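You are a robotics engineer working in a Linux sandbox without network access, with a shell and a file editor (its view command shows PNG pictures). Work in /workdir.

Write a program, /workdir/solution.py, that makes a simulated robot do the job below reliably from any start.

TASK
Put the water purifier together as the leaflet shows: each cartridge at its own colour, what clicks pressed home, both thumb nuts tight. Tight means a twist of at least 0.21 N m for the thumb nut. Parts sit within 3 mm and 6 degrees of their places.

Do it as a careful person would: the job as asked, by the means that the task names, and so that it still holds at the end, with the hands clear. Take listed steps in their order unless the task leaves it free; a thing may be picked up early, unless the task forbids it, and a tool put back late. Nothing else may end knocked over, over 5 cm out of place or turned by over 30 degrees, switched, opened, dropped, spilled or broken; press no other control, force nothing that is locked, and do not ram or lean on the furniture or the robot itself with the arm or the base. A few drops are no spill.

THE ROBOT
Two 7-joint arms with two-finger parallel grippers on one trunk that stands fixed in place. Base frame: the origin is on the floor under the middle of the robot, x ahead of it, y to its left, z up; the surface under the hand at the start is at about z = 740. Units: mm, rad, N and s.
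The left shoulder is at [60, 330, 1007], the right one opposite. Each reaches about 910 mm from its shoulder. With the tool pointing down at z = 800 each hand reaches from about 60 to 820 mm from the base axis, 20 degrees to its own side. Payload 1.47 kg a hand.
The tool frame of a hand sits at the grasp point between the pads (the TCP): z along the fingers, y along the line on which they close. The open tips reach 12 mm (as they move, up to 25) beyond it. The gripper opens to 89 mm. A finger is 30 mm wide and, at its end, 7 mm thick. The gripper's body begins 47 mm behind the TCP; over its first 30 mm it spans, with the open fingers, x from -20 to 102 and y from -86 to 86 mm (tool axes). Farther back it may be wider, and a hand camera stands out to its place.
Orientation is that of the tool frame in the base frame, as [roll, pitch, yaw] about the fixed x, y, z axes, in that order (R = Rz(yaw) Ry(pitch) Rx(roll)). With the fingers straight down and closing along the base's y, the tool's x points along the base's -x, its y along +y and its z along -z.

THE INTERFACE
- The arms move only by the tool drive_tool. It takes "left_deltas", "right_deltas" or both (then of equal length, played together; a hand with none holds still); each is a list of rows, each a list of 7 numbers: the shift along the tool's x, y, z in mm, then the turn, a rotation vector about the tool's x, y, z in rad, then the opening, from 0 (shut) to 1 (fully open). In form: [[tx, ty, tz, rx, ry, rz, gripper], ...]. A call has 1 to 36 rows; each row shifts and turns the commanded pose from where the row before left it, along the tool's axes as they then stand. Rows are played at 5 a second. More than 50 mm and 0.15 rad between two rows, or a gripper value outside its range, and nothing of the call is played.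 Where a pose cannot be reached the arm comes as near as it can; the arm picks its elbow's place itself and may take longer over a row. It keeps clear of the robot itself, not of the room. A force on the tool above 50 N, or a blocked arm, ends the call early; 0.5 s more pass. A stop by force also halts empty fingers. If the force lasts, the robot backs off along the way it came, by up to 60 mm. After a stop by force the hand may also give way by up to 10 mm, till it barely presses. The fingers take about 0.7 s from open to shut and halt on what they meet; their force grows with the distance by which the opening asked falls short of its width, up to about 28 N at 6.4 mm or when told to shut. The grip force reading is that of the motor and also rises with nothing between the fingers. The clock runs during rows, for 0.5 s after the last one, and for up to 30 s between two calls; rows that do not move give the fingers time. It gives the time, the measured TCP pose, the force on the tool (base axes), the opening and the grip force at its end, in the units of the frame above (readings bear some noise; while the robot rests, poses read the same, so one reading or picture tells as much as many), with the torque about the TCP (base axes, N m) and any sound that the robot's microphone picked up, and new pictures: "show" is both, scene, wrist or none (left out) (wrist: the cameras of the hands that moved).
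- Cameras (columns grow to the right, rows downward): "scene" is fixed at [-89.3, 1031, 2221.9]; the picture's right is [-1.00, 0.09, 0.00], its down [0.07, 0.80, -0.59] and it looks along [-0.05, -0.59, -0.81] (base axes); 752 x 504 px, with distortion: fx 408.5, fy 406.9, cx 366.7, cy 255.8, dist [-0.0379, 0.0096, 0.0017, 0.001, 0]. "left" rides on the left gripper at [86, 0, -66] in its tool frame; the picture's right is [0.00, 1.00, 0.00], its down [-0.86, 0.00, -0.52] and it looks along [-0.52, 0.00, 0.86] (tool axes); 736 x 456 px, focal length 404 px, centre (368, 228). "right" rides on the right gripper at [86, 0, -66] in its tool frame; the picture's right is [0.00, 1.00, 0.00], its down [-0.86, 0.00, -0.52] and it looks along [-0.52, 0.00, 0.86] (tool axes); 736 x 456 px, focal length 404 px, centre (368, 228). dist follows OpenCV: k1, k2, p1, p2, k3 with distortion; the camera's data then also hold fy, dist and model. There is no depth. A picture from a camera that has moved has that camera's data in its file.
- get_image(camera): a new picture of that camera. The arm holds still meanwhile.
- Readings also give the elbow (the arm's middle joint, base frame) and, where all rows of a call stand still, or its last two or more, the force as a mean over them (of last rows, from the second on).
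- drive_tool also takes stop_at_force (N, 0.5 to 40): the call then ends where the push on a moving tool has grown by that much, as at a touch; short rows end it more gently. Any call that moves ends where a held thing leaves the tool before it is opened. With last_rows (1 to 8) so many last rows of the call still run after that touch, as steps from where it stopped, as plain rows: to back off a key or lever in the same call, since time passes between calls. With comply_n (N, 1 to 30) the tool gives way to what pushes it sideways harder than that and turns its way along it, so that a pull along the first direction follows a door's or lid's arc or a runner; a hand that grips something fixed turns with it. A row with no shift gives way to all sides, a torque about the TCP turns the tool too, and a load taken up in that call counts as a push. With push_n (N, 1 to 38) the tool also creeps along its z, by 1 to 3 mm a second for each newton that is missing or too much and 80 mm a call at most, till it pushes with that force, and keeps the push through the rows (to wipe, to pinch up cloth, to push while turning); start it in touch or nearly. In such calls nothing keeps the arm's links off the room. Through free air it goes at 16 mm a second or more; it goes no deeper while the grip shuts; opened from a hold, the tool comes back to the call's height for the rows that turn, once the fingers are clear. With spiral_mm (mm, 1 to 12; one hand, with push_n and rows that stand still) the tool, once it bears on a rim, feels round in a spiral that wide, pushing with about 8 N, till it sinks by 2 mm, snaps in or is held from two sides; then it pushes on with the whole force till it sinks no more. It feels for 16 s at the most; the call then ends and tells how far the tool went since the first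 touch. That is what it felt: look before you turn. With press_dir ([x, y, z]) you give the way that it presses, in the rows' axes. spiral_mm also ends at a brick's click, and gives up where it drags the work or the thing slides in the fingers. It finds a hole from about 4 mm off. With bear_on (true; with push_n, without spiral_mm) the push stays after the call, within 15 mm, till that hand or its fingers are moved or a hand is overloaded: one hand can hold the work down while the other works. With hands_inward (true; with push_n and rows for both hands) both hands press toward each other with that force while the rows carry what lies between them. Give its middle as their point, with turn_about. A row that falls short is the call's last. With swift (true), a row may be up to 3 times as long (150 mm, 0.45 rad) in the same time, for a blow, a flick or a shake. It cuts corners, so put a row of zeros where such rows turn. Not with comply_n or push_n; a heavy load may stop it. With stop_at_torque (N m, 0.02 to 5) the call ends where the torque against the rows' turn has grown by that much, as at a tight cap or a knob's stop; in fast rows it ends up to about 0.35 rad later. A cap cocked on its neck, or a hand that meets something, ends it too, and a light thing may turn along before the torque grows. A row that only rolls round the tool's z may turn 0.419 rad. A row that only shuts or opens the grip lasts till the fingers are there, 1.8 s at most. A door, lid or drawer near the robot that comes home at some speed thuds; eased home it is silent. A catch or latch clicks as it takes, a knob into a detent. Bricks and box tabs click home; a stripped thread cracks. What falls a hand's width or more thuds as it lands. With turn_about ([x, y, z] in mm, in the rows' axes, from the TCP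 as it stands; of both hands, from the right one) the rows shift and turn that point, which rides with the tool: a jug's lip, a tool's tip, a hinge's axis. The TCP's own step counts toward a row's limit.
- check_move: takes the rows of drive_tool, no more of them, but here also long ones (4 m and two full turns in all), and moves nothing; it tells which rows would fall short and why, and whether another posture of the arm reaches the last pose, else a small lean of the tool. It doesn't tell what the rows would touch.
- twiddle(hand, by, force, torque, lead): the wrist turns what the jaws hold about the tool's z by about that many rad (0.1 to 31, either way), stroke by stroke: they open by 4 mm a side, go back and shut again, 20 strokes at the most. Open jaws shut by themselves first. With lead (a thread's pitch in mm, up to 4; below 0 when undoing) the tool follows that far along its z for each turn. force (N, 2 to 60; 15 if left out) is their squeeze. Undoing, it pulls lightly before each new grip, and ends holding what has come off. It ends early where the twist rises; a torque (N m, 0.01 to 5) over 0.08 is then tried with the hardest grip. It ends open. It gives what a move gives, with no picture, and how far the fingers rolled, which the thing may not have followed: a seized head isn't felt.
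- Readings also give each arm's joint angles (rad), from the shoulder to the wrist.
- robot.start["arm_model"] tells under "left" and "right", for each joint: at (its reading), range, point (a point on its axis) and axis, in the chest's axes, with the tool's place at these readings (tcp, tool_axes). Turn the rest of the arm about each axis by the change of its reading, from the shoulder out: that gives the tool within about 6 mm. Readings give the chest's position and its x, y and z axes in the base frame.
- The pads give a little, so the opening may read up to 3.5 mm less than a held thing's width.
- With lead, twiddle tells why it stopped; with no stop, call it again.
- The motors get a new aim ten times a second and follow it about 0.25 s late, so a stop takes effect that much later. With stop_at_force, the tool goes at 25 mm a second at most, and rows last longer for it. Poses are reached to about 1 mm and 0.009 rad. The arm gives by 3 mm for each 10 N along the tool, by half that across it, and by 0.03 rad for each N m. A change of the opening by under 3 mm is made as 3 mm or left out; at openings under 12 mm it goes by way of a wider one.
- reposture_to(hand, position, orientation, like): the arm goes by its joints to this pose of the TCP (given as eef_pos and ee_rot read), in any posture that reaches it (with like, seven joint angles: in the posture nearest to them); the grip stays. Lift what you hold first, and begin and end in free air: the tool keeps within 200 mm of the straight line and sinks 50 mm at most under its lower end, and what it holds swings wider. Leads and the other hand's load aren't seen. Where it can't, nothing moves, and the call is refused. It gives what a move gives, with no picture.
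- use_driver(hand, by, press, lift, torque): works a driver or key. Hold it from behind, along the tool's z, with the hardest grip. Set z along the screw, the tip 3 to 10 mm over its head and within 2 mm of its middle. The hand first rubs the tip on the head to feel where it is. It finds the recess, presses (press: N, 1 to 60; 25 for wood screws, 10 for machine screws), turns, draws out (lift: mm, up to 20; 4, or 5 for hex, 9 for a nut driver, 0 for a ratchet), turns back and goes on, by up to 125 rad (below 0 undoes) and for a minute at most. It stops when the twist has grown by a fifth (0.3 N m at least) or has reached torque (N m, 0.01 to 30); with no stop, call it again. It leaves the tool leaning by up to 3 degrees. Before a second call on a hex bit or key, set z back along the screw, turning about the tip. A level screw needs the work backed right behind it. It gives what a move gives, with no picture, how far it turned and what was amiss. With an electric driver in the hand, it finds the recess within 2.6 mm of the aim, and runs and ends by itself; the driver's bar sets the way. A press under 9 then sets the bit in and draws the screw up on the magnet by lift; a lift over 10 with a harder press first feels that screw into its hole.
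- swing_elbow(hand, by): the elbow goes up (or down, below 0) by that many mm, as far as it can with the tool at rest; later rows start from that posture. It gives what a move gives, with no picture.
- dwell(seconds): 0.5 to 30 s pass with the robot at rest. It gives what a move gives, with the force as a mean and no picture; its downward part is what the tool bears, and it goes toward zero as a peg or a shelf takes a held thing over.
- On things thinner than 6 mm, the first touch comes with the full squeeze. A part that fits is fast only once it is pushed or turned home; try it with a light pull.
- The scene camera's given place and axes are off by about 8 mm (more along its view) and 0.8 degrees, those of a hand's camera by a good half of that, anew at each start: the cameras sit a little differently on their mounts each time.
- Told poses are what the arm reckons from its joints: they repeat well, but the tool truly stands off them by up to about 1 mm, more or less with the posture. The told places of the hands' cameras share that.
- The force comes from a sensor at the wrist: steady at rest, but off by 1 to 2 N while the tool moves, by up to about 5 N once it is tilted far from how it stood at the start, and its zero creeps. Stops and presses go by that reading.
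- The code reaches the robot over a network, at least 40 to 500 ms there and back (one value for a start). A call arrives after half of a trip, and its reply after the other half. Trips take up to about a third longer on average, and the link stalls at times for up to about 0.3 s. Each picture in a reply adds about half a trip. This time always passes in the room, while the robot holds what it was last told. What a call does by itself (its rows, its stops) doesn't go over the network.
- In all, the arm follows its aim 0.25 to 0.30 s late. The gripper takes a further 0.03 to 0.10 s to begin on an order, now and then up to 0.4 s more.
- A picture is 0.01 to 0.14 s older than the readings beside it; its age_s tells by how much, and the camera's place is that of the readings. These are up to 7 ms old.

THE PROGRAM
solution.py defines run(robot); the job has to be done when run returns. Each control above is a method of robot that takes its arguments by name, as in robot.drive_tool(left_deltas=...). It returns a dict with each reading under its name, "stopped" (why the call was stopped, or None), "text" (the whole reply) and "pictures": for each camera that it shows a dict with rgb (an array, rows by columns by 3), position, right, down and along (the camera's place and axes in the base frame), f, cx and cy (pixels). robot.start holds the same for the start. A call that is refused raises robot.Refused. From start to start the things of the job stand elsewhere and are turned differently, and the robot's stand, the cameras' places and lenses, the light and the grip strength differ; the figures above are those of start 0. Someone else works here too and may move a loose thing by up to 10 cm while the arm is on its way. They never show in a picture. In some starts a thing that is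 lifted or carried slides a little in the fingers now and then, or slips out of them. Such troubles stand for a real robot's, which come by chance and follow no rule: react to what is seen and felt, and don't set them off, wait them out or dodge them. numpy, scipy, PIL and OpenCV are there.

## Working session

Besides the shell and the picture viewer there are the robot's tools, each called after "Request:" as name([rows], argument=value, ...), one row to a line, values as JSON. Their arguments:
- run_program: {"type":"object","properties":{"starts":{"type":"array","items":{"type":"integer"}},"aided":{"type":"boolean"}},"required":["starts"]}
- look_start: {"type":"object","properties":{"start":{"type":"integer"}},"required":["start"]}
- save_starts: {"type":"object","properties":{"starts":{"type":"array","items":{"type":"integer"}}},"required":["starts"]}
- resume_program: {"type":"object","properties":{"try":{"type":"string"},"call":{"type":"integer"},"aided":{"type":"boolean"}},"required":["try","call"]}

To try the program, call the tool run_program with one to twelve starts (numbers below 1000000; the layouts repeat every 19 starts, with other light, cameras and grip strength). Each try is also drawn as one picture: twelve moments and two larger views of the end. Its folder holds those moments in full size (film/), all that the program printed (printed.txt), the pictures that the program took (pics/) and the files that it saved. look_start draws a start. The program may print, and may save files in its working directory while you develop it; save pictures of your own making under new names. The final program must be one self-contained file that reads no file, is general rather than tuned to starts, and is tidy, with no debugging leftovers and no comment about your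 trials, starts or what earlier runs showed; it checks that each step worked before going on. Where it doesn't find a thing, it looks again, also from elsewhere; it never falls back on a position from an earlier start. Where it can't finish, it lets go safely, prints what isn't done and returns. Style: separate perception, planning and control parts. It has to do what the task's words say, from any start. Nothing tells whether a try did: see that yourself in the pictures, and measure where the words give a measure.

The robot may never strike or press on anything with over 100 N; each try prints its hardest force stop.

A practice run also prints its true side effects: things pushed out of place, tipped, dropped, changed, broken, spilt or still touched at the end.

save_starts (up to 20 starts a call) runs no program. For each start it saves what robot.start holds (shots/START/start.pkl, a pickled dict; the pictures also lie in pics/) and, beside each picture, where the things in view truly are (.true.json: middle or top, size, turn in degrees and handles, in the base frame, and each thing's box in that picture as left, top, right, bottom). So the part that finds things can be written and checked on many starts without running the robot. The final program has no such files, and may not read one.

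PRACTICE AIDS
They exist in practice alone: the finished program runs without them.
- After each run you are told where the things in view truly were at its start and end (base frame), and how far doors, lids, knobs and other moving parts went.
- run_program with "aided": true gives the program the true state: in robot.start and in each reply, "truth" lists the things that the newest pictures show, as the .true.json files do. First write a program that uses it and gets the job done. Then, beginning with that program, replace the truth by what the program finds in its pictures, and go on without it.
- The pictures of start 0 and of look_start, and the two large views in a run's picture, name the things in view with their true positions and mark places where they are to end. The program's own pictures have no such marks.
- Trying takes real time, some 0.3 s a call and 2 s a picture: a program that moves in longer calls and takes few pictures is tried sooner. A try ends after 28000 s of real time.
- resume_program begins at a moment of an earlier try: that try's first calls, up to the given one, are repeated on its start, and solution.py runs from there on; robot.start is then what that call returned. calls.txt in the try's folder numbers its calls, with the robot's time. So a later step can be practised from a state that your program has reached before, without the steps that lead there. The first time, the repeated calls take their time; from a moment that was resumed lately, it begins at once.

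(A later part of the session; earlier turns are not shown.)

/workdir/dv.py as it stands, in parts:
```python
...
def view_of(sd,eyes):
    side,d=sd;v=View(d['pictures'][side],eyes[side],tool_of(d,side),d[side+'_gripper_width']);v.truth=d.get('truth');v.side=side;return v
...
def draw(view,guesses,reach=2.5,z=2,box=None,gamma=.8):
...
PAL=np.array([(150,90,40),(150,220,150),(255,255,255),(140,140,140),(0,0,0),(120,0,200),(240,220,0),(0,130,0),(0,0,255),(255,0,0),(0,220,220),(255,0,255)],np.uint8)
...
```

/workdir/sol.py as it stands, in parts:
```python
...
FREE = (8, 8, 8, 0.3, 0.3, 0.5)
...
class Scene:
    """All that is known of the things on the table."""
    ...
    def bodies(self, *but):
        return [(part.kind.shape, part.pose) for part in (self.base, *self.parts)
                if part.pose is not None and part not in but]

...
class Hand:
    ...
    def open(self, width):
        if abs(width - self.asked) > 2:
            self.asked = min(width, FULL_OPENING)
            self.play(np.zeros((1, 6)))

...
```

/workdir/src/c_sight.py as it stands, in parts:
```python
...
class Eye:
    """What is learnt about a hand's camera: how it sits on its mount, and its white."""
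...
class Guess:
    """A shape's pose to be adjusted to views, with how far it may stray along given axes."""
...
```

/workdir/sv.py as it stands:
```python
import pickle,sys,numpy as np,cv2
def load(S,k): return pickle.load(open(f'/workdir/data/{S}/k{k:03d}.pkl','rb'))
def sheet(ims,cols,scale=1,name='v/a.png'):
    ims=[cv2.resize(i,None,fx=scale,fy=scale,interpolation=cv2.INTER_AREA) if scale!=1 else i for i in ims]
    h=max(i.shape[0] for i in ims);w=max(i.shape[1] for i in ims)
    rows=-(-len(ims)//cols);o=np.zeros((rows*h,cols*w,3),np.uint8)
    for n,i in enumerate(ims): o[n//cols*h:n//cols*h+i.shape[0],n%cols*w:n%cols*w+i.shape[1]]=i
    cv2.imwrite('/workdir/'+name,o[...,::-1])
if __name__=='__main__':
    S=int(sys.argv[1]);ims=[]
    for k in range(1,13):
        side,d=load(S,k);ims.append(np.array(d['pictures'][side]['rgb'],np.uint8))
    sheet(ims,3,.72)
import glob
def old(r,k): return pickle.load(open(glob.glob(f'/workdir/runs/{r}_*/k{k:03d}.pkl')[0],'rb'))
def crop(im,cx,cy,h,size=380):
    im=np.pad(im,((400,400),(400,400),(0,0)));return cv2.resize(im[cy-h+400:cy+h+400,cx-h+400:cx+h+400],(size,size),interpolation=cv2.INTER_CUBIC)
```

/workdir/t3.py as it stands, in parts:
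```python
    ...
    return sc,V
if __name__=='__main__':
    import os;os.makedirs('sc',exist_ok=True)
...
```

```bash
        self.travel(hand, target, postures[0])

    def release(self, hand):
        """Lets go and draws back. Gives a view of the part."""
        part = hand.part
        part.pose = hand.pose @ hand.part_in_tool
        hand.ease()
        hand.open(hand.width + 10)
        hand.part = None
        hand.glide(backed(hand.pose, LOOK_BACK), 15)
        return hand.look()

    def set_down(self, hand, drop):
        part = hand.part
        self.carry(hand, drop.pose, LIFT, drop.joints)
        self.scene.audit([self.look_in_hand(hand)], part)
        tool = drop.pose @ inverse(hand.part_in_tool)
        hand.glide(shifted(tool, 10 * EZ), 10)
        resting = self.scene.sinking(part.kind, drop.pose) > -2
        hand.glide(shifted(tool, -3 * resting * EZ), 2, stop_at_force=4)
        self.scene.confirm(part, self.release(hand))

    def aim(self, hand, slot):
        """Brings the held part just over its slot by sight. Gives the tool's pose at home."""
        for _ in range(3):
            view = self.look_in_hand(hand)
            if not self.scene.track_base(view):
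                self.scene.base_doubtful = True
                raise Mishap("the base is not where it was")
            home = self.scene.home_for(hand.part, slot) @ inverse(hand.part_in_tool)
            height = hand.pose[2, 3] - home[2, 3]
            amiss = moved(hand.part.kind, hand.part.pose, shifted(home, height * EZ) @ hand.part_in_tool)
            if amiss > 2:
                hand.glide(shifted(home, (slot.lead + 10) * EZ), 10)
            else:
                break
        for above in (6.5, 3):
            hand.glide(shifted(home, (slot.lead + above) * EZ), 10)
        return home

    def press(self, hand, home, force):
        """Pushes straight down. Tells whether something clicked."""
        depth = hand.pose[2, 3] - home[2, 3] + 0.3 * force + 8
        hand.glide(shifted(hand.pose, -depth * EZ), 4, stop_at_force=force, comply_n=3)
        return self.rig.heard_click()

    def insert(self, hand, slot):
        """Puts the held part into its slot. Tells whether it clicked home."""
        kind = slot.kind
        for attempt in range(4):
            home = self.aim(hand, slot)
            hand.glide(shifted(home, -3 * EZ), 2, stop_at_force=5, comply_n=3)
            clicked = self.rig.heard_click()
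            on_rim = hand.pose[2, 3] - home[2, 3] > slot.lead - 4
            if on_rim and (attempt or not slot.guides):
                hand.play(np.zeros((3, 6)), push_n=10, spiral_mm=3 + attempt,
                          press_dir=(-hand.pose[2, :3]).tolist())
                clicked |= self.rig.heard_click()
                hand.ease()
                on_rim = hand.pose[2, 3] - home[2, 3] > slot.lead - 4
            if slot.guides or not on_rim:
                clicked |= self.press(hand, home, slot.force)
                if slot.clicks and not clicked:
                    clicked = self.press(hand, home, 34)
                if clicked or hand.pose[2, 3] - home[2, 3] < slot.thread + 3:
                    return clicked
            if hand.glide(shifted(home, (slot.lead + HOVER) * EZ), 4, stop_at_force=10):
                return self.press(hand, home, slot.force)
        raise Mishap(f"the {kind.name} would not go in")

    def check(self, part, slot, view, clicked):
        """Books a part as fitted if the view shows it at home."""
        scene = self.scene
        scene.track_base(view)
        home = scene.home_for(part, slot)
        part.pose = shifted(home, slot.thread * EZ)
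        jolts = [np.array([0, 0, z, 0, 0, 0]) for z in (5, 10, 16)]
        guess = scene.track(part, view, (0.5, 0.5, 5, 0.03, 0.03, 0.02), jolts)
        amiss = moved(part.kind, part.pose, guess.pose)
        if not scene.convincing(part.kind, guess, 0.4):
            part.lose()
        elif amiss < (4 if clicked or slot.thread else 2.5) and (clicked or not slot.clicks or slot.pressed):
            slot.part, part.slot = part, slot
        else:
            part.take(guess)

    def shift(self, move):
        """Carries out one move of a part."""
        hand, part, slot = self.hands[move.side], move.part, move.slot
        if not self.grasp(move):
            return
        if move.drop is move.pick:
            home = self.scene.home_for(part, slot) @ inverse(hand.part_in_tool)
            hand.glide(shifted(home, (hand.pose[2, 3] - home[2, 3]) * EZ), 2)
            clicked, slot.pressed = self.press(hand, home, 34 if slot.clicks else slot.force), True
            self.check(part, slot, self.release(hand), clicked)
            return
        if hand.glide(shifted(hand.pose, LIFT * EZ), 5, stop_at_force=12):
            raise Mishap(f"the {part.kind.name} does not come up")
        self.look_in_hand(hand)
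        if slot is None:
            self.set_down(hand, move.drop)
        else:
            self.carry(hand, move.drop.pose, slot.lead + HOVER, move.drop.joints)
            clicked = self.insert(hand, slot)
            self.check(part, slot, self.release(hand), clicked)

    # ---- The nuts

    def tighten(self, slot):
        scene, part = self.scene, slot.part
        found = self.planner.twisting(place(part.pose, 3 * EZ))
        if found is None:
            raise Mishap("no hand reaches the thumb nut")
        side, tool, posture = found
        hand, arm = self.hands[side], self.planner.arms[side]
        hand.open(NUT_OPENING)
        self.travel(hand, backed(tool, TWIST_BACK), posture)
        view, offset = hand.look(), tool[:3, 3] - part.pose[:3, 3]
        scene.track_base(view)
        guess = scene.track(part, view, (0.5, 0.5, 5, 0.02, 0.02, 0.02))
        if not scene.convincing(NUT, guess, 0.4):
            part.lose()
            return
        home = scene.home_for(part, slot)
        left = np.clip(guess.pose[2, 3] - home[2, 3], 0, slot.thread + 2)
        tool = frame(home[:3, 3] + offset + left * EZ, tool[:3, :3])
        hand.glide(backed(tool, 18))
        if hand.glide(tool, 4, stop_at_force=6):
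            raise Mishap("a finger met something on its way to the thumb nut")
        sense = np.sign(arm.axes[6] @ arm.tool[:3, 2])
        for _ in range(16):
            hand.open(NUT_OPENING)
            self.roll(hand, -WRIST_RANGE - sense * hand.joints[6])
            hand.shut()
            if not hand.holds(29):
                raise Mishap("the fingers did not close on the thumb nut")
            stroke = WRIST_RANGE - sense * hand.joints[6]
            sink = min(stroke * PITCH / (2 * np.pi), max(0, hand.pose[2, 3] - home[2, 3] - offset[2]))
            if self.roll(hand, stroke, sink, stop_at_torque=0.13) and self.snug(hand, sense):
                break
        else:
            raise Mishap("the thumb nut does not come tight")
        hand.open(NUT_OPENING)
        hand.glide(backed(hand.pose, TWIST_BACK), 15)
        part.pose = home
        guess = scene.track(part, hand.look(), (0.5, 0.5, 5, 0.02, 0.02, 0.02))
        slot.tight = guess.pose[2, 3] - home[2, 3] < 2.5

    @staticmethod
    def roll(hand, angle, sink=0.0, **options):
        count = int(np.ceil(abs(angle) / 0.4))
        return count > 0 and hand.play([np.array([0, 0, sink, 0, 0, angle]) / count] * count, **options)

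    def snug(self, hand, sense):
        """Turns on in small steps. Tells whether the twist has reached what is wanted."""
        while sense * hand.joints[6] < WRIST_RANGE + 0.15:
            twist = hand.reading("wrist_torque") @ -hand.pose[:3, 2]
            if twist >= TIGHT:
                return True
            self.roll(hand, np.clip(TIGHT - twist, 0.05, 0.2))
        return False

    # ---- The whole job

    def recover(self):
        """Frees the hands after a mishap; a part that is still held is set down."""
        for hand in self.hands.values():
            part = hand.part
            if part is not None and hand.holds(hand.part_width):
                self.put_aside(hand)
            elif part is not None:
                part.pose = hand.pose @ hand.part_in_tool
                part.lose()
                hand.part = None
            if not hand.parked:
                hand.ease()
                hand.open(max(hand.width + 10, hand.asked) if hand.asked < 1 else hand.asked)
                if self.scene.board is not None and Room(self.scene).free(carried(hand.pose[None], hand.body()), 30)[0] < 20:
                    hand.glide(backed(hand.pose, LOOK_BACK), 15)

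    def put_aside(self, hand):
        part, tool = hand.part, inverse(hand.part_in_tool)
        part.pose = hand.pose @ hand.part_in_tool
        try:
            if not hand.glide(shifted(hand.pose, LIFT * EZ), 5, stop_at_force=12):
                key = hand.side, Grip(tool, tool, hand.part_width)
                moves = self.planner.detours(part, {key: Station(part.pose, hand.pose, hand.joints, 0)})
                if moves:
                    drop = min(moves, key=lambda move: move.cost).drop
                    self.carry(hand, drop.pose, LIFT, drop.joints)
        except Mishap:
            pass
        if hand.holds(hand.part_width):
            lowest = hand.pose[2, 3] - TABLE_TOP - 10
            hand.glide(shifted(hand.pose, -lowest * EZ), 3, stop_at_force=5)
        self.release(hand)
        part.lose()

    def open_slots(self):
        """The slots of the first step that is not done."""
        for step in self.steps:
            slots = [slot for slot in step if slot.part is None or (slot.thread and not slot.tight)]
            if slots:
                return slots
        return []

    def advance(self, slots):
        """Does the next thing that a step needs."""
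        scene = self.scene
        if scene.base_doubtful:
            self.search_base()
        loose = [slot for slot in slots if slot.part is not None]
        if loose:
            self.tighten(loose[0])
            return
        parts = [part for part in scene.parts if part.slot is None and any(s.kind is part.kind for s in slots)]
        lost = [part for part in parts if part.pose is None]
        if lost:
            self.search(lost[0])
            return
        moves = [self.planner.plan(part, [s for s in slots if s.kind is part.kind]) for part in parts]
        move = min(filter(None, moves), key=lambda move: move.cost, default=None)
        if move is None:
            parts[0].lose()
            raise Mishap(f"no way to take the {parts[0].kind.name}")
        self.shift(move)

    def do(self):
        self.survey()
        mishaps = 0
        for _ in range(70):
            slots = self.open_slots()
            if not slots or mishaps > 12:
                break
            try:
                self.advance(slots)
            except Mishap as mishap:
                print("Mishap:", mishap)
                mishaps += 1
                self.recover()
        for hand in self.hands.values():
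            self.park(hand)


NUT_OPENING, PITCH, TIGHT, WRIST_RANGE = 42.0, 1.25, 0.32, 2.7


def sign_of(side):
    return 1 if side == "left" else -1


def run(robot):
    Job(robot).do()
E
python - <<'E'
s=open('/workdir/src/b_kit.py').read()
a=s.index("class Slot:")
s=s[:a]+'''class Slot:
    """A place on the base for a part. The part meets its rim `lead` mm above home and is
    pushed in with `force`. Some slots guide their part in, some click, some have a thread."""

    def __init__(self, kind, position, lead, force, guides=False, clicks=False, thread=0.0):
        self.kind, self.home, self.lead, self.force = kind, frame(position), lead, force
        self.guides, self.clicks, self.thread = guides, clicks, thread
        self.part, self.pressed, self.tight = None, False, False


def leaflet(socket_paints):
    """The steps of the leaflet in their order, each a list of slots."""
    return [[Slot(CARTRIDGES[paint], (0, y, PLATE_TOP), 18, 28, guides=True, clicks=True)
             for paint, y in zip(socket_paints, SOCKET_YS)],
            [Slot(LINK, (0, y, 102), 11, 28, clicks=True) for y in LINK_YS],
            [Slot(BAR, (0, 0, POST_TOP), STUD_TOP - POST_TOP, 6)],
            [Slot(NUT, (0, y, 128), STUD_TOP - 128, 4, thread=7) for y in POST_YS],
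            [Slot(KNOB, (*STEM_XY, 18), 12, 28, guides=True, clicks=True),
             Slot(GRID, (*TRAY_XY, PLATE_TOP), 7, 20)],
            [Slot(SPOUT, (*SPOUT_XY, PLATE_TOP), 14, 28, clicks=True)]]
'''
open('/workdir/src/b_kit.py','w').write(s)
s=open('/workdir/src/d_scene.py').read()
s=s.replace("self.base, self.board = Part(BASE), None","self.base, self.board, self.base_doubtful = Part(BASE), None, False")
s=s.replace('''    def ground(self, points):''','''    def home_for(self, part, slot):
        """The pose at home in a slot that is nearest to how the part is turned now."""
        home = self.base.pose @ slot.home
        if part.kind is BAR and part.pose[2, 2] < 0:
            home = home @ turned(frame(), np.pi * EY, BAR.middle)
        upright = turn(shortest_turn(part.pose[:3, 2], home[:3, 2])) @ part.pose[:3, :3]
        angle, turns = heading(frame(rotation=home[:3, :3].T @ upright)), part.kind.turns
        if turns:
            angle = np.round(angle * turns / (2 * np.pi)) * 2 * np.pi / turns
        return home @ spin(angle * EZ)

    def ground(self, points):''')
open('/workdir/src/d_scene.py','w').write(s)
s=open('/workdir/src/e_plan.py').read()
s=s.replace('''    def route(self, side, joints, target, posture, body, room, out, into):
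        """A way from a posture to a target pose: a straight leg along `out`, swings by the
        joints, and a straight leg against `into`. Gives the corners as (pose, posture)."""''','''    def route(self, side, joints, target, posture, body, room, loaded):
        """A way from a posture to a target pose: a straight leg out, swings by the joints,
        and a straight leg in. Gives the corners between them as (pose, posture)."""''')
s=s.replace('''        def corners(joints, tool, way):
''','''        def corners(joints, tool):
            way = EZ if loaded else -tool[:3, 2]
''').replace("corners(joints, start, out), corners(posture, target, into)","corners(joints, start), corners(posture, target)")
s=s.replace('''        start = arm.chain(np.array([joints]))[0][0]
''','''        start = arm.chain(joints[None])[0][0]
        if abs(joints - posture).max() < 0.25 and swing(tuple(joints), tuple(posture)) > 4:
            return [(start, joints)]
''')
s=s.replace('''        exact = list(''','''        for slot in slots:
            offset = part.pose[:3, 3] - (self.scene.base.pose @ slot.home)[:3, 3]
            if norm(offset[:2]) < 4 and offset[2] < slot.lead - 4 and part.pose[2, 2] > 0.97:
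                key, pick = next(iter(picks.items()))
                return Move(part, *key, pick, pick, slot)
        exact = list(''')
open('/workdir/src/e_plan.py','w').write(s)
E
cat > devtail.py <<'E'


# ---- development logging (not in the final file)
import sys, pickle, time as _time, traceback
np.set_printoptions(precision=2, suppress=True, linewidth=220)
_N=[0]
def _brief(v):
    if isinstance(v,list) and v and isinstance(v[0],list): return f'{len(v)}x{np.round(v[-1],2).tolist()}'
    if isinstance(v,list): return np.round(v,2).tolist()
    return v
class _Spy:
    def __init__(s,r): s.r=r;s.start=r.start;s.Refused=r.Refused
    def __getattr__(s,name):
        def f(**kw):
            _N[0]+=1
            try: d=getattr(s.r,name)(**kw)
            except Exception as e: print(f'  #{_N[0]}',name,'REFUSED',e);raise
            side=kw.get('hand') or ('left' if 'left_deltas' in kw else 'right')
            extra=[l for l in d['text'].split('\n') if not l.startswith(('left_','right_','chest','t:','pictures')) and 'joints allow' not in l]
            print(f'  #{_N[0]} t{d["t"]}',name[:5],{k[:6]:_brief(v) for k,v in kw.items() if k not in('orientation','hand')},'->',d[side+'_eef_pos'],'F',d[side+'_contact_force'],'Tz',d[side+'_wrist_torque'][2],'w',d[side+'_gripper_width'],'q',np.round(d[side+'_joint angles'],2).tolist() if name!='drive_tool' else '',extra,flush=True)
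            if d.get('pictures'):
                d2=dict(d);d2['pictures']={c:dict(p,rgb=cv2.imencode('.png',np.ascontiguousarray(p['rgb'],np.uint8))[1]) for c,p in d['pictures'].items()}
                pickle.dump((side,d2),open('k%03d.pkl'%_N[0],'wb'))
            return d
        return f
def _wrap(cls,name,say):
    f=getattr(cls,name)
    def g(self,*a,**k):
        t=_time.process_time();pre=a[0].pose if a and isinstance(a[0],Part) else None
        r=f(self,*a,**k);say(self,a,r,pre,_time.process_time()-t);return r
    setattr(cls,name,g)
def _lean(t): return round(np.degrees(np.arccos(-t[2,2].clip(-1,1))))
def _track(self,a,g,pre,t):
    ax=a[4] if len(a)>4 else np.eye(3);s=g.strayed()
    print(f'     track {a[0].kind.name} agree {g.agreement:.2f} due {g.due:.0f} shift {s[:3]@ax} turn {np.degrees(s[3:]@ax)} at {g.centre}')
    pickle.dump(dict(kind=a[0].kind.name,anchor=g.anchor,pose=g.pose,mount=a[1].eye.mount,white=a[1].eye.white,slack=a[2],axes=ax,base=self.base.pose,parts=[p.pose for p in self.parts],index=([self.base]+self.parts).index(a[0])),open('g%03d_%s.pkl'%(_N[0],a[0].kind.name[:4]),'wb'))
_wrap(Scene,'track',_track)
_wrap(Scene,'find',lambda s,a,r,pre,t:print(f'     find {a[0].kind.name} {r} '+(f'{a[0].centre} up {a[0].pose[2,:3]} agree {a[0].agreement:.2f}' if r else '')+f' cpu {t:.1f}'))
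_wrap(Planner,'route',lambda s,a,r,pre,t:print(f'     route {None if r is None else [np.round(w[0][:3,3]).tolist() for w in r]} cpu {t:.1f}'))
_wrap(Job,'check',lambda s,a,r,pre,t:print(f'CHECK {a[0].kind.name} clicked {a[3]} fitted {a[0].slot is not None}'))
_wrap(Job,'tighten',lambda s,a,r,pre,t:print(f'TIGHT {a[0].tight}'))
_shift=Job.shift
def _sh(self,m):
    print(f'MOVE {m.part.kind.name} {m.side} {"goal" if m.slot else "stage"} cost {m.grip.cost:.1f}+{m.pick.cost:.1f}+{m.drop.cost:.1f} lean {_lean(m.pick.tool)} {_lean(m.drop.tool)} from {m.part.centre} to {m.drop.pose[:3,3]}')
    _shift(self,m)
Job.shift=_sh
_adv=Job.advance
def _ad(self,slots):
    sc=self.scene
    pickle.dump(dict(eyes={s:(e.mount,e.white) for s,e in sc.eyes.items()},base=sc.base.pose,board=sc.board,paints=sc.socket_paints,furniture=sc.furniture.astype(np.float32),stands=[(sh is BAR_BLOCKS,p) for sh,p in sc.stands],parts=[(p.pose,p.last_seen) for p in sc.parts],slots=[(sc.parts.index(s.part) if s.part else None,s.tight) for st in self.steps for s in st],hands={s:(h.asked,h.parked) for s,h in self.hands.items()},start={k:v for k,v in _START[0].items() if k!='pictures'}),open('s%03d.pkl'%_N[0],'wb'))
    _adv(self,slots)
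Job.advance=_ad
_START=[None]
def restore(job,path):
    d=pickle.load(open(path,'rb'));sc=job.scene
    for s,(m,w) in d['eyes'].items(): sc.eyes[s].mount,sc.eyes[s].white=m,w
    sc.base.pose,sc.board,sc.socket_paints,sc.furniture=d['base'],d['board'],d['paints'],d['furniture']
    sc.stands=[(BAR_BLOCKS if b else SPOUT_HOLDER,p) for b,p in d['stands']]
    for p,(x,l) in zip(sc.parts,d['parts']): p.pose,p.last_seen=x,l
    job.steps=leaflet(sc.socket_paints)
    for s,(i,t) in zip([s for st in job.steps for s in st],d['slots']):
        if i is not None: s.part=sc.parts[i];s.part.slot=s;s.tight=t
    for s,(a,p) in d['hands'].items(): job.hands[s].asked,job.hands[s].parked=a,p
_run=run
def run(robot):
    out=sys.stdout;sys.stdout=open('log.txt','w');spy=_Spy(robot);_START[0]=robot.start
    if RESUME:
        d=pickle.load(open(RESUME,'rb'));_START[0]=d['start'];spy.start=dict(robot.start,arm_model=d['start']['arm_model']);_N[0]=int(RESUME[-7:-4])
        Job.survey=lambda self:restore(self,RESUME)
    try: _run(spy)
    except Exception: traceback.print_exc(file=sys.stdout)
    sys.stdout.close();sys.stdout=out
    L=open('log.txt').read().split('\n')
    print('\n'.join([l[:130] for l in L if l and not l.startswith((' ','MOVE','CHECK','TIGHT'))][-12:]),'cpu',round(_time.process_time()))
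E
cat > mk.sh <<'E'
#!/bin/bash
# dev build: ./mk.sh [state.pkl]
cd /workdir; ./build.sh; cat sol.py devtail.py > solution.py
if [ -n "$1" ]; then echo "RESUME='/workdir/$1'" >> solution.py; else echo "RESUME=None" >> solution.py; fi
python -m pyflakes sol.py 2>/dev/null; python -c "import solution"
E
chmod +x mk.sh; ./mk.sh
```

```text
(no output)
```

Request:
run_program(starts=[25])

```text
start 25: the program ran to its end; ended at 839 s after 444 calls; force stops 0; side effects: none; picture: runs/021_start25/film.png
truly, at the start (base frame, mm): clamp bar middle [755.0, 65.0, 764.0], turned -90.0 degrees; drip grid middle [524.0, -266.0, 759.0], turned 117.0 degrees; sediment cartridge middle [695.0, 385.0, 799.0], turned -90.0 degrees; carbon cartridge middle [605.0, 300.0, 799.0], turned -90.0 degrees; membrane cartridge middle [605.0, 385.0, 799.0], turned -90.0 degrees; mineral cartridge middle [694.0, 273.0, 772.0], turned -27.0 degrees; link piece middle [772.0, -308.0, 759.0], turned 146.0 degrees; link piece middle [712.0, -210.0, 759.0], turned -12.0 degrees; thumb nut middle [434.0, 231.0, 747.0], turned -161.0 degrees; thumb nut middle [539.0, 335.0, 756.0], turned 46.0 degrees; spout middle [605.0, -250.0, 800.0], turned -90.0 degrees; flow knob middle [666.0, -316.0, 760.0], turned -95.0 degrees; purifier base middle [609.0, 65.0, 823.0], turned -90.0 degrees; brown purifier board middle [655.0, 65.0, 751.0], turned -90.0 degrees
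truly, at the end (base frame, mm): clamp bar middle [755.0, 65.0, 764.0], turned -90.0 degrees; drip grid middle [524.0, -266.0, 759.0], turned 117.0 degrees; sediment cartridge middle [646.0, 155.0, 813.0], turned 141.0 degrees; carbon cartridge middle [645.0, 96.0, 812.0], turned 139.0 degrees; membrane cartridge middle [381.0, -55.0, 790.0], turned -172.0 degrees; mineral cartridge middle [695.0, 273.0, 772.0], turned -27.0 degrees; link piece middle [772.0, -308.0, 759.0], turned 146.0 degrees; thumb nut middle [434.0, 231.0, 747.0], turned -161.0 degrees; thumb nut middle [539.0, 335.0, 756.0], turned 46.0 degrees
Mishap: the blue cartridge is not in the hand as it should be
Mishap: the yellow cartridge is not in the hand as it should be
Mishap: the yellow cartridge is not in the hand as it should be
Mishap: the blue cartridge is not in the hand as it should be
Mishap: the blue cartridge is not in the hand as it should be
Mishap: the yellow cartridge is not in the hand as it should be
Mishap: the yellow cartridge is not in the hand as it should be
Mishap: the robot refused a move: it found no way there; nothing moved
Mishap: the blue cartridge is not in the hand as it should be
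Mishap: stopped (left hand): the held thing left the tool; the commanded pose is now the measured one
Mishap: the blue cartridge is not in the hand as it should be
Mishap: the blue cartridge is not in the hand as it should be cpu 88
```

```bash
cd /workdir && cat > lg.sh <<'E'
#!/bin/bash
# lg.sh RUN from to
awk -v a=$2 -v b=$3 '{ if ($1 ~ /^#/) n=substr($1,2)+0; if (n>=a && n<=b) print }' runs/$1_*/log.txt | sed -e "s/'//g" -e 's/left_d/L/;s/right_/R/' -e 's/stopped (\(left\|right\) hand): //' -e 's/; the commanded pose is now the measured one//' -e 's/the force on the tool changed by as much as was asked/FORCE/' -e 's/ q  \[\]//;s/ \[\]$//' -e 's/\.0\b//g' -e 's/, /,/g' | cut -c1-${4:-210}
E
chmod +x lg.sh; ./lg.sh 021 26 85
```

```text
  #26 t56.1 drive {R: 1x[0,0,0,0,0,0,1],show: wrist} -> [648.5,-208.4,973.6] F [-0.1,-0.1,0] Tz 0 w 88.8
     find yellow cartridge True [695.3  384.81 799.3 ] up [0. 0. 1.] agree 0.81 cpu 0.2
     find green cartridge True [605.11 299.65 799.42] up [ 0. -0.  1.] agree 0.76 cpu 0.4
     find blue cartridge True [605.   384.86 799.2 ] up [-0.  0.  1.] agree 0.71 cpu 1
     find red cartridge True [694.38 272.27 771.96] up [ 1.   -0.08  0.  ] agree 0.69 cpu 1.8
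     find knob True [ 666.2  -316.86  759.79] up [-0. -0.  1.] agree 0.87 cpu 0.4
     find bar True [755.18  64.45 763.62] up [ 0. -0.  1.] agree 0.98 cpu 4.7
     find grid True [ 524.05 -266.64  758.56] up [ 0. -0.  1.] agree 0.90 cpu 0.9
     find link True [ 711.47 -210.25  758.41] up [-1. -0.  0.] agree 0.76 cpu 1
     find link True [ 772.33 -308.35  758.83] up [ 0. -0.  1.] agree 0.81 cpu 0.5
     find spout False  cpu 0.4
     find thumb nut True [539.14 334.78 756.36] up [0. 0. 1.] agree 0.95 cpu 0.7
     find thumb nut True [433.48 230.55 747.31] up [ 0. -0.  1.] agree 0.97 cpu 1
     find blue cartridge True [604.99 384.85 799.21] up [-0.  0.  1.] agree 0.72 cpu 1.3
     find red cartridge True [694.37 272.27 771.97] up [ 1.   -0.07  0.  ] agree 0.69 cpu 2.4
     find spout True [ 605.21 -251.24  799.61] up [-0.   -0.05  1.  ] agree 0.76 cpu 0.3
     find blue cartridge True [604.99 384.85 799.2 ] up [-0. -0.  1.] agree 0.73 cpu 1.5
     find red cartridge True [694.38 272.28 771.96] up [ 1.   -0.08  0.  ] agree 0.69 cpu 2.5
MOVE blue cartridge left goal cost 0+0+0 lean 0 0 from [604.99 384.85 799.2 ] to [645.2   34.56 760.82]
  #27 t81.5 drive {L: 1x[0,0,0,0,0,0,0.73]} -> [279.6,449.9,1080.1] F [0,0.1,-0.1] Tz 0 w 64.8
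     route [[648,-208,973],[280,-450,1080]] cpu 0.1
  #28 t83.7 repos {positi: [280,-450,1080],like: [-0.5,-0.78,0,2.36,0,1.56,-0.5]} -> [279.4,-450.3,1079.7] F [0.3,0.2,0.1] Tz 0 w 88.8 q [-0.48,-0.78,-0.01,2.36,-0,1.56,-0.5]
     route [[280,450,1080],[605,385,878]] cpu 0.1
  #29 t86.5 repos {positi: [604.99,384.8,877.85],like: [-0.1,0.35,-0,1.85,-0,0.94,-2.19]} -> [604.9,384.4,877.5] F [0,0.3,0.1] Tz 0 w 64.8 q [-0.12,0.35,0.02,1.85,-0,0.94,-2.19]
  #30 t87.3 drive {L: 1x[0,0,0,0,0,0,0.73],show: wrist} -> [604.7,384.7,877.7] F [0.1,0.3,-0.1] Tz 0 w 64.8
     track blue cartridge agree 0.73 due 770 shift [0.49 0.1  0.43] turn [ 0.5  -0.49 -0.61] at [605.48 384.95 799.63]
  #31 t90.6 drive {L: 13x[0.02,-0.03,3.8,-0,-0,0,0.73],stop_a: 6} -> [604.5,385.6,828.2] F [-0.4,0.2,0.1] Tz 0 w 64.8
  #32 t92.4 drive {L: 1x[0,0,0,0,0,0,0]} -> [604.8,384.8,828.8] F [0.2,0.1,0] Tz 0 w 45.6
  #33 t94 drive {L: 5x[-0.08,-0,-5,0,0,0,0],stop_a: 12} -> [605.6,384.8,853.6] F [-0.3,0.3,-1.7] Tz 0 w 45.6
  #34 t94.9 drive {L: 1x[0,0,0,0,0,0,0],show: wrist} -> [605.6,384.9,853.3] F [-0.1,0.2,-1.8] Tz 0 w 45.6
     track blue cartridge agree 0.41 due 659 shift [ 0.74 -0.1  -2.32] turn [-1.56 -8.21 -0.27] at [605.61 384.7  826.43]
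     route [[536,378,963],[579,65,980]] cpu 0.7
  #35 t97.4 drive {L: 5x[8.02,11.18,-22.1,-0,0,-0,0]} -> [535.9,377.5,963.8] F [-0.1,0.5,-1] Tz -0.01 w 45.6
  #36 t101.6 repos {positi: [578.78,64.55,979.71],like: [0.57,0.31,-0.06,1.64,-0.11,1.12,0.81]} -> [578.4,64.6,979.7] F [-0.4,0.2,-0.8] Tz 0 w 45.6 q [0.52,0.31,-0,1.63,-0.13,1.12,0.82]
  #37 t103.8 drive {L: 7x[5.2,7.13,16.43,-0,0,-0,0]} -> [641.7,32.8,870.5] F [-0.2,0.1,-1.3] Tz -0.01 w 45.6
  #38 t104.6 drive {L: 1x[0,0,0,0,0,0,0],show: wrist} -> [641.7,32.8,869.8] F [-0.2,0.1,-1.1] Tz 0 w 45.6
     track blue cartridge agree 0.46 due 638 shift [-1.45 -0.14  1.26] turn [1.88 1.67 0.15] at [644.64  34.58 841.88]
     track base agree 0.95 due 4110 shift [-0.22  0.15  0.21] turn [-0.03  0.02 -0.02] at [608.46  64.73 823.32]
  #39 t105.9 drive {L: 1x[0.89,-0.89,2.52,-0.03,-0.03,-0,0]} -> [643,33.9,868] F [-0.5,0,-0.8] Tz 0 w 45.6
  #40 t106.8 drive {L: 1x[0,0,0,0,0,0,0],show: wrist} -> [643,34,868] F [-0.2,0,-0.9] Tz 0 w 45.6
     track blue cartridge agree 0.48 due 525 shift [-0.7   0.15  0.33] turn [ 0.28  2.91 -0.05] at [644.76  34.39 839.56]
     track base agree 0.95 due 3905 shift [-0.03 -0.31  0.18] turn [-0.01 -0.02  0.01] at [608.43  64.42 823.5 ]
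  #41 t108.1 drive {L: 1x[1.69,-0.13,0.07,-0.01,-0.05,-0,0]} -> [644.2,34.8,867.9] F [0,0.5,-1.3] Tz -0.01 w 45.6
  #42 t108.9 drive {L: 1x[0,0,0,0,0,0,0],show: wrist} -> [644.1,34.8,867.8] F [-0.1,0.2,-1.3] Tz -0.01 w 45.6
     track blue cartridge agree 0.43 due 575 shift [ 0.02 -0.19  0.15] turn [ 0.16 -1.4  -0.14] at [644.34  34.78 839.16]
     track base agree 0.96 due 4022 shift [ 0.03  0.21 -0.06] turn [-0.02  0.02 -0.02] at [608.46  64.63 823.44]
  #43 t110.1 drive {L: 1x[-0.42,0.25,3.09,-0,0.03,0,0]} -> [644.3,33.6,864.7] F [-0.1,0.3,-1] Tz 0 w 45.6
  #44 t110.9 drive {L: 1x[-0.41,-0.95,3.47,-0.01,0,-0,0]} -> [644.2,34.9,861.4] F [-0.2,0.3,-1.1] Tz 0 w 45.6
  #45 t112.6 drive {L: 13x[-0.19,0,1.85,0,-0,0,0],stop_a: 5,comply: 3} -> [643.8,35.1,856.5] F [0.1,-0.1,0.2] Tz 0 w 45.6 q  ["stopped in row 6 (left hand): FORCE; the commanded pose now lies on the rows line,a
  #46 t114.7 drive {L: 9x[-0.35,-0.09,3.62,0,0,0,0],stop_a: 28,comply: 3} -> [644.5,34.4,854.3] F [-0.1,0.3,-0.8] Tz 0 w 45.2 q  ["stopped in row 8 (left hand): FORCE; the commanded pose now lies on the rows li
  #47 t117.2 drive {L: 9x[-0.39,-0.13,3.57,0,0,0,0],stop_a: 34,comply: 3} -> [641.1,33.5,849.9] F [-0.5,0.3,-0.5] Tz -0.01 w 45.2 q  ["stopped in row 9 (left hand): FORCE; the commanded pose now lies on the row
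  #48 t119 drive {L: 6x[0.85,0.04,-3.65,0.01,-0.01,-0,0],stop_a: 10} -> [645.1,34.1,871.8] F [0.2,0.5,-1.2] Tz -0.01 w 45.2
  #49 t119.9 drive {L: 1x[0,0,0,0,0,0,0],show: wrist} -> [644.7,33.8,871.6] F [-0.1,0.2,-1.1] Tz -0.01 w 45.2
     track blue cartridge agree 0.35 due 606 shift [4.24 0.55 1.45] turn [ 0.03  6.82 -0.06] at [650.08  34.5  841.92]
Mishap: the blue cartridge is not in the hand as it should be
  #50 t121.8 drive {L: 5x[0.44,0.07,-4.98,0,0,0,0],stop_a: 12} -> [644.7,34.1,896.6] F [-0.3,0.1,-1.3] Tz -0.01 w 45.2
     route [[645,34,897],[379,-60,869]] cpu 0.1
  #51 t123.7 repos {positi: [379.11,-59.53,868.83],like: [0.89,0.18,0,2.14,-0.05,0.74,0.53]} -> [378.8,-59.3,869.1] F [-0.2,0.4,-1.2] Tz 0 w 45.2 q [0.87,0.18,0.02,2.14,-0.04,0.74,0.52]
  #52 t124.7 drive {L: 2x[-0.9,-0.14,12.61,0,0,-0,0]} -> [379.4,-59.4,843.7] F [0,0.4,-1.2] Tz 0 w 45.2
  #53 t127.3 drive {L: 32x[-0.27,-0.02,2.92,0,0,0,0],stop_a: 5} -> [379.2,-60.1,818.9] F [0.1,0.1,-0.1] Tz -0.01 w 45.2 q  ["stopped in row 10 (left hand): FORCE; the commanded pose now lies on the rows line,as
  #54 t128.3 drive {L: 1x[0,0,0,0,0,0,0.62]} -> [379.1,-60,818.9] F [-0.1,0.6,0.5] Tz -0.01 w 55.5
  #55 t129.8 drive {L: 4x[-0,-0,-12.5,0,0,0,0.62]} -> [374.8,-57.9,868.8] F [0.1,0.6,0.3] Tz 0 w 55.5
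  #56 t130.6 drive {L: 1x[0,0,0,0,0,0,0.62],show: wrist} -> [375,-58.1,868.7] F [-0.2,0.2,0.1] Tz 0 w 55.5
     route [[375,-58,869],[280,450,1080]] cpu 0.1
  #57 t133.1 repos {positi: [280,450,1080],like: [-0.5,-0.78,-0,2.36,-0,1.56,-0.5]} -> [279.5,450.4,1079.7] F [-0.1,0.3,-0.1] Tz 0 w 55.5 q [-0.48,-0.78,-0.01,2.36,-0,1.56,-0.49]
     route [[280,-450,1080],[341,-60,959]] cpu 0.1
  #58 t136.2 repos {positi: [340.93,-60.44,959],like: [0.96,-0.47,-0.01,2.64,-0.67,0.75,1.39]} -> [341.2,-59.7,958.7] F [0,-0.2,-0.4] Tz 0.01 w 88.8 q [0.95,-0.47,-0,2.64,-0.67,0.75,1.4]
  #59 t137.1 drive {R: 1x[0,0,0,0,0,0,1],show: wrist} -> [341.4,-60.1,958.7] F [0.2,-0.3,-0.3] Tz 0.01 w 88.8
     route [[341,-60,959],[380,-109,957]] cpu 0.1
  #60 t139 repos {positi: [380.3,-108.85,956.99],like: [0.65,-0.21,-0,2.28,-0.1,1.14,2.26]} -> [379.8,-109.5,957] F [0.3,-0.1,-0.3] Tz -0.01 w 88.8 q [0.62,-0.21,0.02,2.28,-0.09,1.14,2.26]
  #61 t139.8 drive {R: 1x[0,0,0,0,0,0,1],show: wrist} -> [379.8,-109.3,957] F [0.4,0.2,-0.3] Tz -0.01 w 88.8
     find blue cartridge True [394.47 -65.99 790.27] up [0. 0. 1.] agree 0.81 cpu 0.1
MOVE green cartridge left goal cost 0+0+0 lean 0 0 from [605.11 299.65 799.42] to [644.97  94.53 761.1 ]
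     route [[380,-109,958],[280,-450,1080]] cpu 0.1
  #62 t147.4 repos {positi: [280,-450,1080],like: [-0.5,-0.78,0,2.36,0,1.56,-0.5]} -> [279.6,-450,1080.4] F [0.6,-0.1,-0.2] Tz -0.01 w 88.8 q [-0.49,-0.78,-0.01,2.36,-0,1.56,-0.49]
     route [[280,450,1080],[605,300,903]] cpu 0.1
  #63 t151.7 repos {positi: [605.07,299.54,903.08],like: [0.06,0.31,0,1.83,-0,1,2.6]} -> [604.9,299.7,902.9] F [-0.2,0.4,0] Tz 0 w 55.5 q [0.07,0.31,-0.02,1.83,0.01,1,2.6]
  #64 t152.7 drive {L: 2x[-0.11,-0,12.41,-0,0,0,0.62]} -> [605,299.8,878.1] F [-0.4,0.3,0.1] Tz 0.01 w 55.5
  #65 t153.8 drive {L: 1x[0,0,0,0,0,0,0.73]} -> [605,299.8,878.2] F [-0.3,0.2,-0.2] Tz 0 w 64.3
  #66 t154.6 drive {L: 1x[0,0,0,0,0,0,0.73],show: wrist} -> [605.1,299.8,878.2] F [-0.4,0.3,0] Tz 0.01 w 64.3
     track green cartridge agree 0.72 due 769 shift [ 0.18 -0.18  0.59] turn [-0.39 -0.5  -0.65] at [605.29 299.46 800.01]
  #67 t157.9 drive {L: 13x[0.03,-0.02,3.81,0,-0,0,0.73],stop_a: 6} -> [605.5,299.4,828.6] F [-0.2,0.5,-0.1] Tz 0.01 w 64.3
  #68 t159.7 drive {L: 1x[0,0,0,0,0,0,0]} -> [605.9,299.4,828.8] F [0.1,0.3,0] Tz 0 w 45.2
  #69 t161.3 drive {L: 5x[-0.05,-0.03,-5,0,0,0,0],stop_a: 12} -> [605.9,299.5,854.4] F [-0.2,0.4,-1.6] Tz 0 w 45.2
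  #70 t162.2 drive {L: 1x[0,0,0,0,0,0,0],show: wrist} -> [605.8,299.5,854.1] F [-0.1,0.5,-1.4] Tz 0 w 45.2
     track green cartridge agree 0.73 due 467 shift [-0.28 -0.2   0.36] turn [-0.11  0.29 -0.08] at [605.43 299.39 824.96]
     route [[556,302,925],[580,120,983]] cpu 0.5
  #71 t164.2 drive {L: 3x[13.8,-8.76,-23.65,-0,-0,0,0]} -> [555.4,301.6,924.4] F [-0.3,0.4,-1.3] Tz 0.01 w 45.2
  #72 t167.2 repos {positi: [579.73,120.47,982.64],like: [0.38,0.3,0,1.61,0,1.23,0.64]} -> [579.5,120,982.4] F [-0.1,0.3,-1.8] Tz 0.01 w 45.2 q [0.33,0.3,0.06,1.61,-0.02,1.23,0.65]
  #73 t169.2 drive {L: 7x[8.14,5.95,15.63,0,-0,-0,0]} -> [644.6,95.1,873.2] F [-0.2,0.2,-1.3] Tz 0 w 45.2
  #74 t170 drive {L: 1x[0,0,0,0,0,0,0],show: wrist} -> [644.6,95.2,872.9] F [-0.3,0.3,-1.8] Tz 0.01 w 45.2
     track green cartridge agree 0.48 due 467 shift [ 0.16  0.46 -0.06] turn [-0.06 -0.15  0.07] at [645.22  95.11 843.82]
     track base agree 0.95 due 4742 shift [ 0.38 -0.21 -0.29] turn [ 0.04 -0.01  0.01] at [608.83  64.43 823.15]
  #75 t171.2 drive {L: 1x[-0.09,0.76,8.09,0,0,-0,0]} -> [645.2,93.8,865] F [-0.3,0.3,-1.4] Tz 0.01 w 45.2
  #76 t172.1 drive {L: 1x[-0.34,-0.75,3.69,0,0,-0,0]} -> [643.9,95.1,861.4] F [-0.3,0.5,-1.6] Tz 0 w 45.2
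  #77 t174 drive {L: 13x[0.05,0.07,1.85,0,0,-0,0],stop_a: 5,comply: 3} -> [644.3,94,853.2] F [-0.5,0.1,0] Tz 0.01 w 45.2 q  ["stopped in row 7 (left hand): FORCE; the commanded pose now lies on the rows line,as
  #78 t176.2 drive {L: 8x[0,0.02,3.66,0,0,0,0],stop_a: 28,comply: 3} -> [646.5,93.9,841.2] F [-1.8,0.5,0.5] Tz 0.02 w 45.2 q  [heard: snap,"stopped in row 8 (left hand): FORCE; the commanded pose now lies on th
  #79 t177.3 drive {L: 1x[0,0,0,0,0,0,0.62]} -> [647.7,94.1,841.1] F [-0.3,0.1,-0.3] Tz 0.01 w 55.5
  #80 t178.7 drive {L: 4x[0,0,-12.5,0,0,0,0.62]} -> [647.1,94,891.2] F [-0.2,0.4,-0.3] Tz 0 w 55.5
  #81 t179.5 drive {L: 1x[0,0,0,0,0,0,0.62],show: wrist} -> [647.1,94,890.8] F [-0.3,0.2,-0.4] Tz 0 w 55.5
     track base agree 0.96 due 4585 shift [-0.14  0.08  0.12] turn [ 0.   -0.01  0.01] at [608.7   64.5  823.27]
     track green cartridge agree 0.84 due 632 shift [ 1.14 -0.28  0.92] turn [0.04 2.59 0.14] at [646.34  94.21 812.28]
CHECK green cartridge clicked True fitted True
MOVE blue cartridge left goal cost 0+0+0 lean 0 0 from [394.47 -65.99 790.27] to [645.2   34.46 761.  ]
     route [[647,93,916],[394,-66,894]] cpu 0.1
  #82 t182.6 drive {L: 1x[0.24,0.69,-25,0,-0,0,0.62]} -> [646.5,93.1,915.6] F [-0.5,0.2,-0.5] Tz 0 w 55.5
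  #83 t184.2 repos {positi: [394.37,-66.07,893.92],like: [0.87,0.24,0,1.96,-0,0.94,1.03]} -> [394.2,-66.2,894.3] F [-0.2,0.4,0.2] Tz 0.01 w 55.5 q [0.84,0.24,0.03,1.96,-0.01,0.94,1.03]
  #84 t185.2 drive {L: 2x[0.09,-0.06,12.69,0,-0,-0,0.62]} -> [394.3,-65.8,868.7] F [-0.2,0.4,0] Tz 0.01 w 55.5
  #85 t186.3 drive {L: 1x[0,0,0,0,0,0,0.73]} -> [394.4,-65.8,868.7] F [-0.4,0.1,0] Tz 0 w 64.3
```

```bash
cd /workdir && cat > tk.py <<'E'
from dv import *
import os
def runview(run,n,g=None):
    side,d=pickle.load(open(glob.glob(f'/workdir/runs/{run}_*/k{n:03d}.pkl')[0],'rb'))
    for p in d['pictures'].values(): p['rgb']=cv2.imdecode(p['rgb'],1)
    e=Eye()
    if g: e.mount,e.white=g['mount'],g['white']
    return view_of((side,d),{side:e})
def tracks(run,n=None):
    for f in sorted(glob.glob(f'/workdir/runs/{run}_*/g{"%03d"%n if n else "???"}_*.pkl')):
        g=pickle.load(open(f,'rb'));k=int(os.path.basename(f)[1:4]);sc=Scene();sc.base.pose=g['base']
        for p,x in zip(sc.parts,g['parts']): p.pose=x
        part=([sc.base]+sc.parts)[g['index']];part.pose=g['anchor']
        yield k,g,sc,part
if __name__=='__main__':
    run=sys.argv[1];ims=[];pal='p' in sys.argv;z=float(os.environ.get('Z',1))
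    for n in [int(a) for a in sys.argv[2:] if a.isdigit()]:
        G=[];v=None
        for k,g,sc,part in tracks(run,n):
            v=runview(run,n,g);G.append(Guess(part.kind.shape,g['pose'],[v],sc.bodies(part),FREE))
        v=v or runview(run,n)
        im=draw(v,G,z=2,reach=3);im=cv2.resize(im,None,fx=z/2,fy=z/2,interpolation=cv2.INTER_AREA);cv2.putText(im,str(n),(5,20),0,.7,(255,255,0),2);ims.append(im)
        if pal: ims.append(cv2.resize(PAL[v.paints],im.shape[1::-1]))
    sheet(ims,2 if z>.75 else 3)
E
python tk.py 021 30 34 38 74 p
```

```text
(no output)
```

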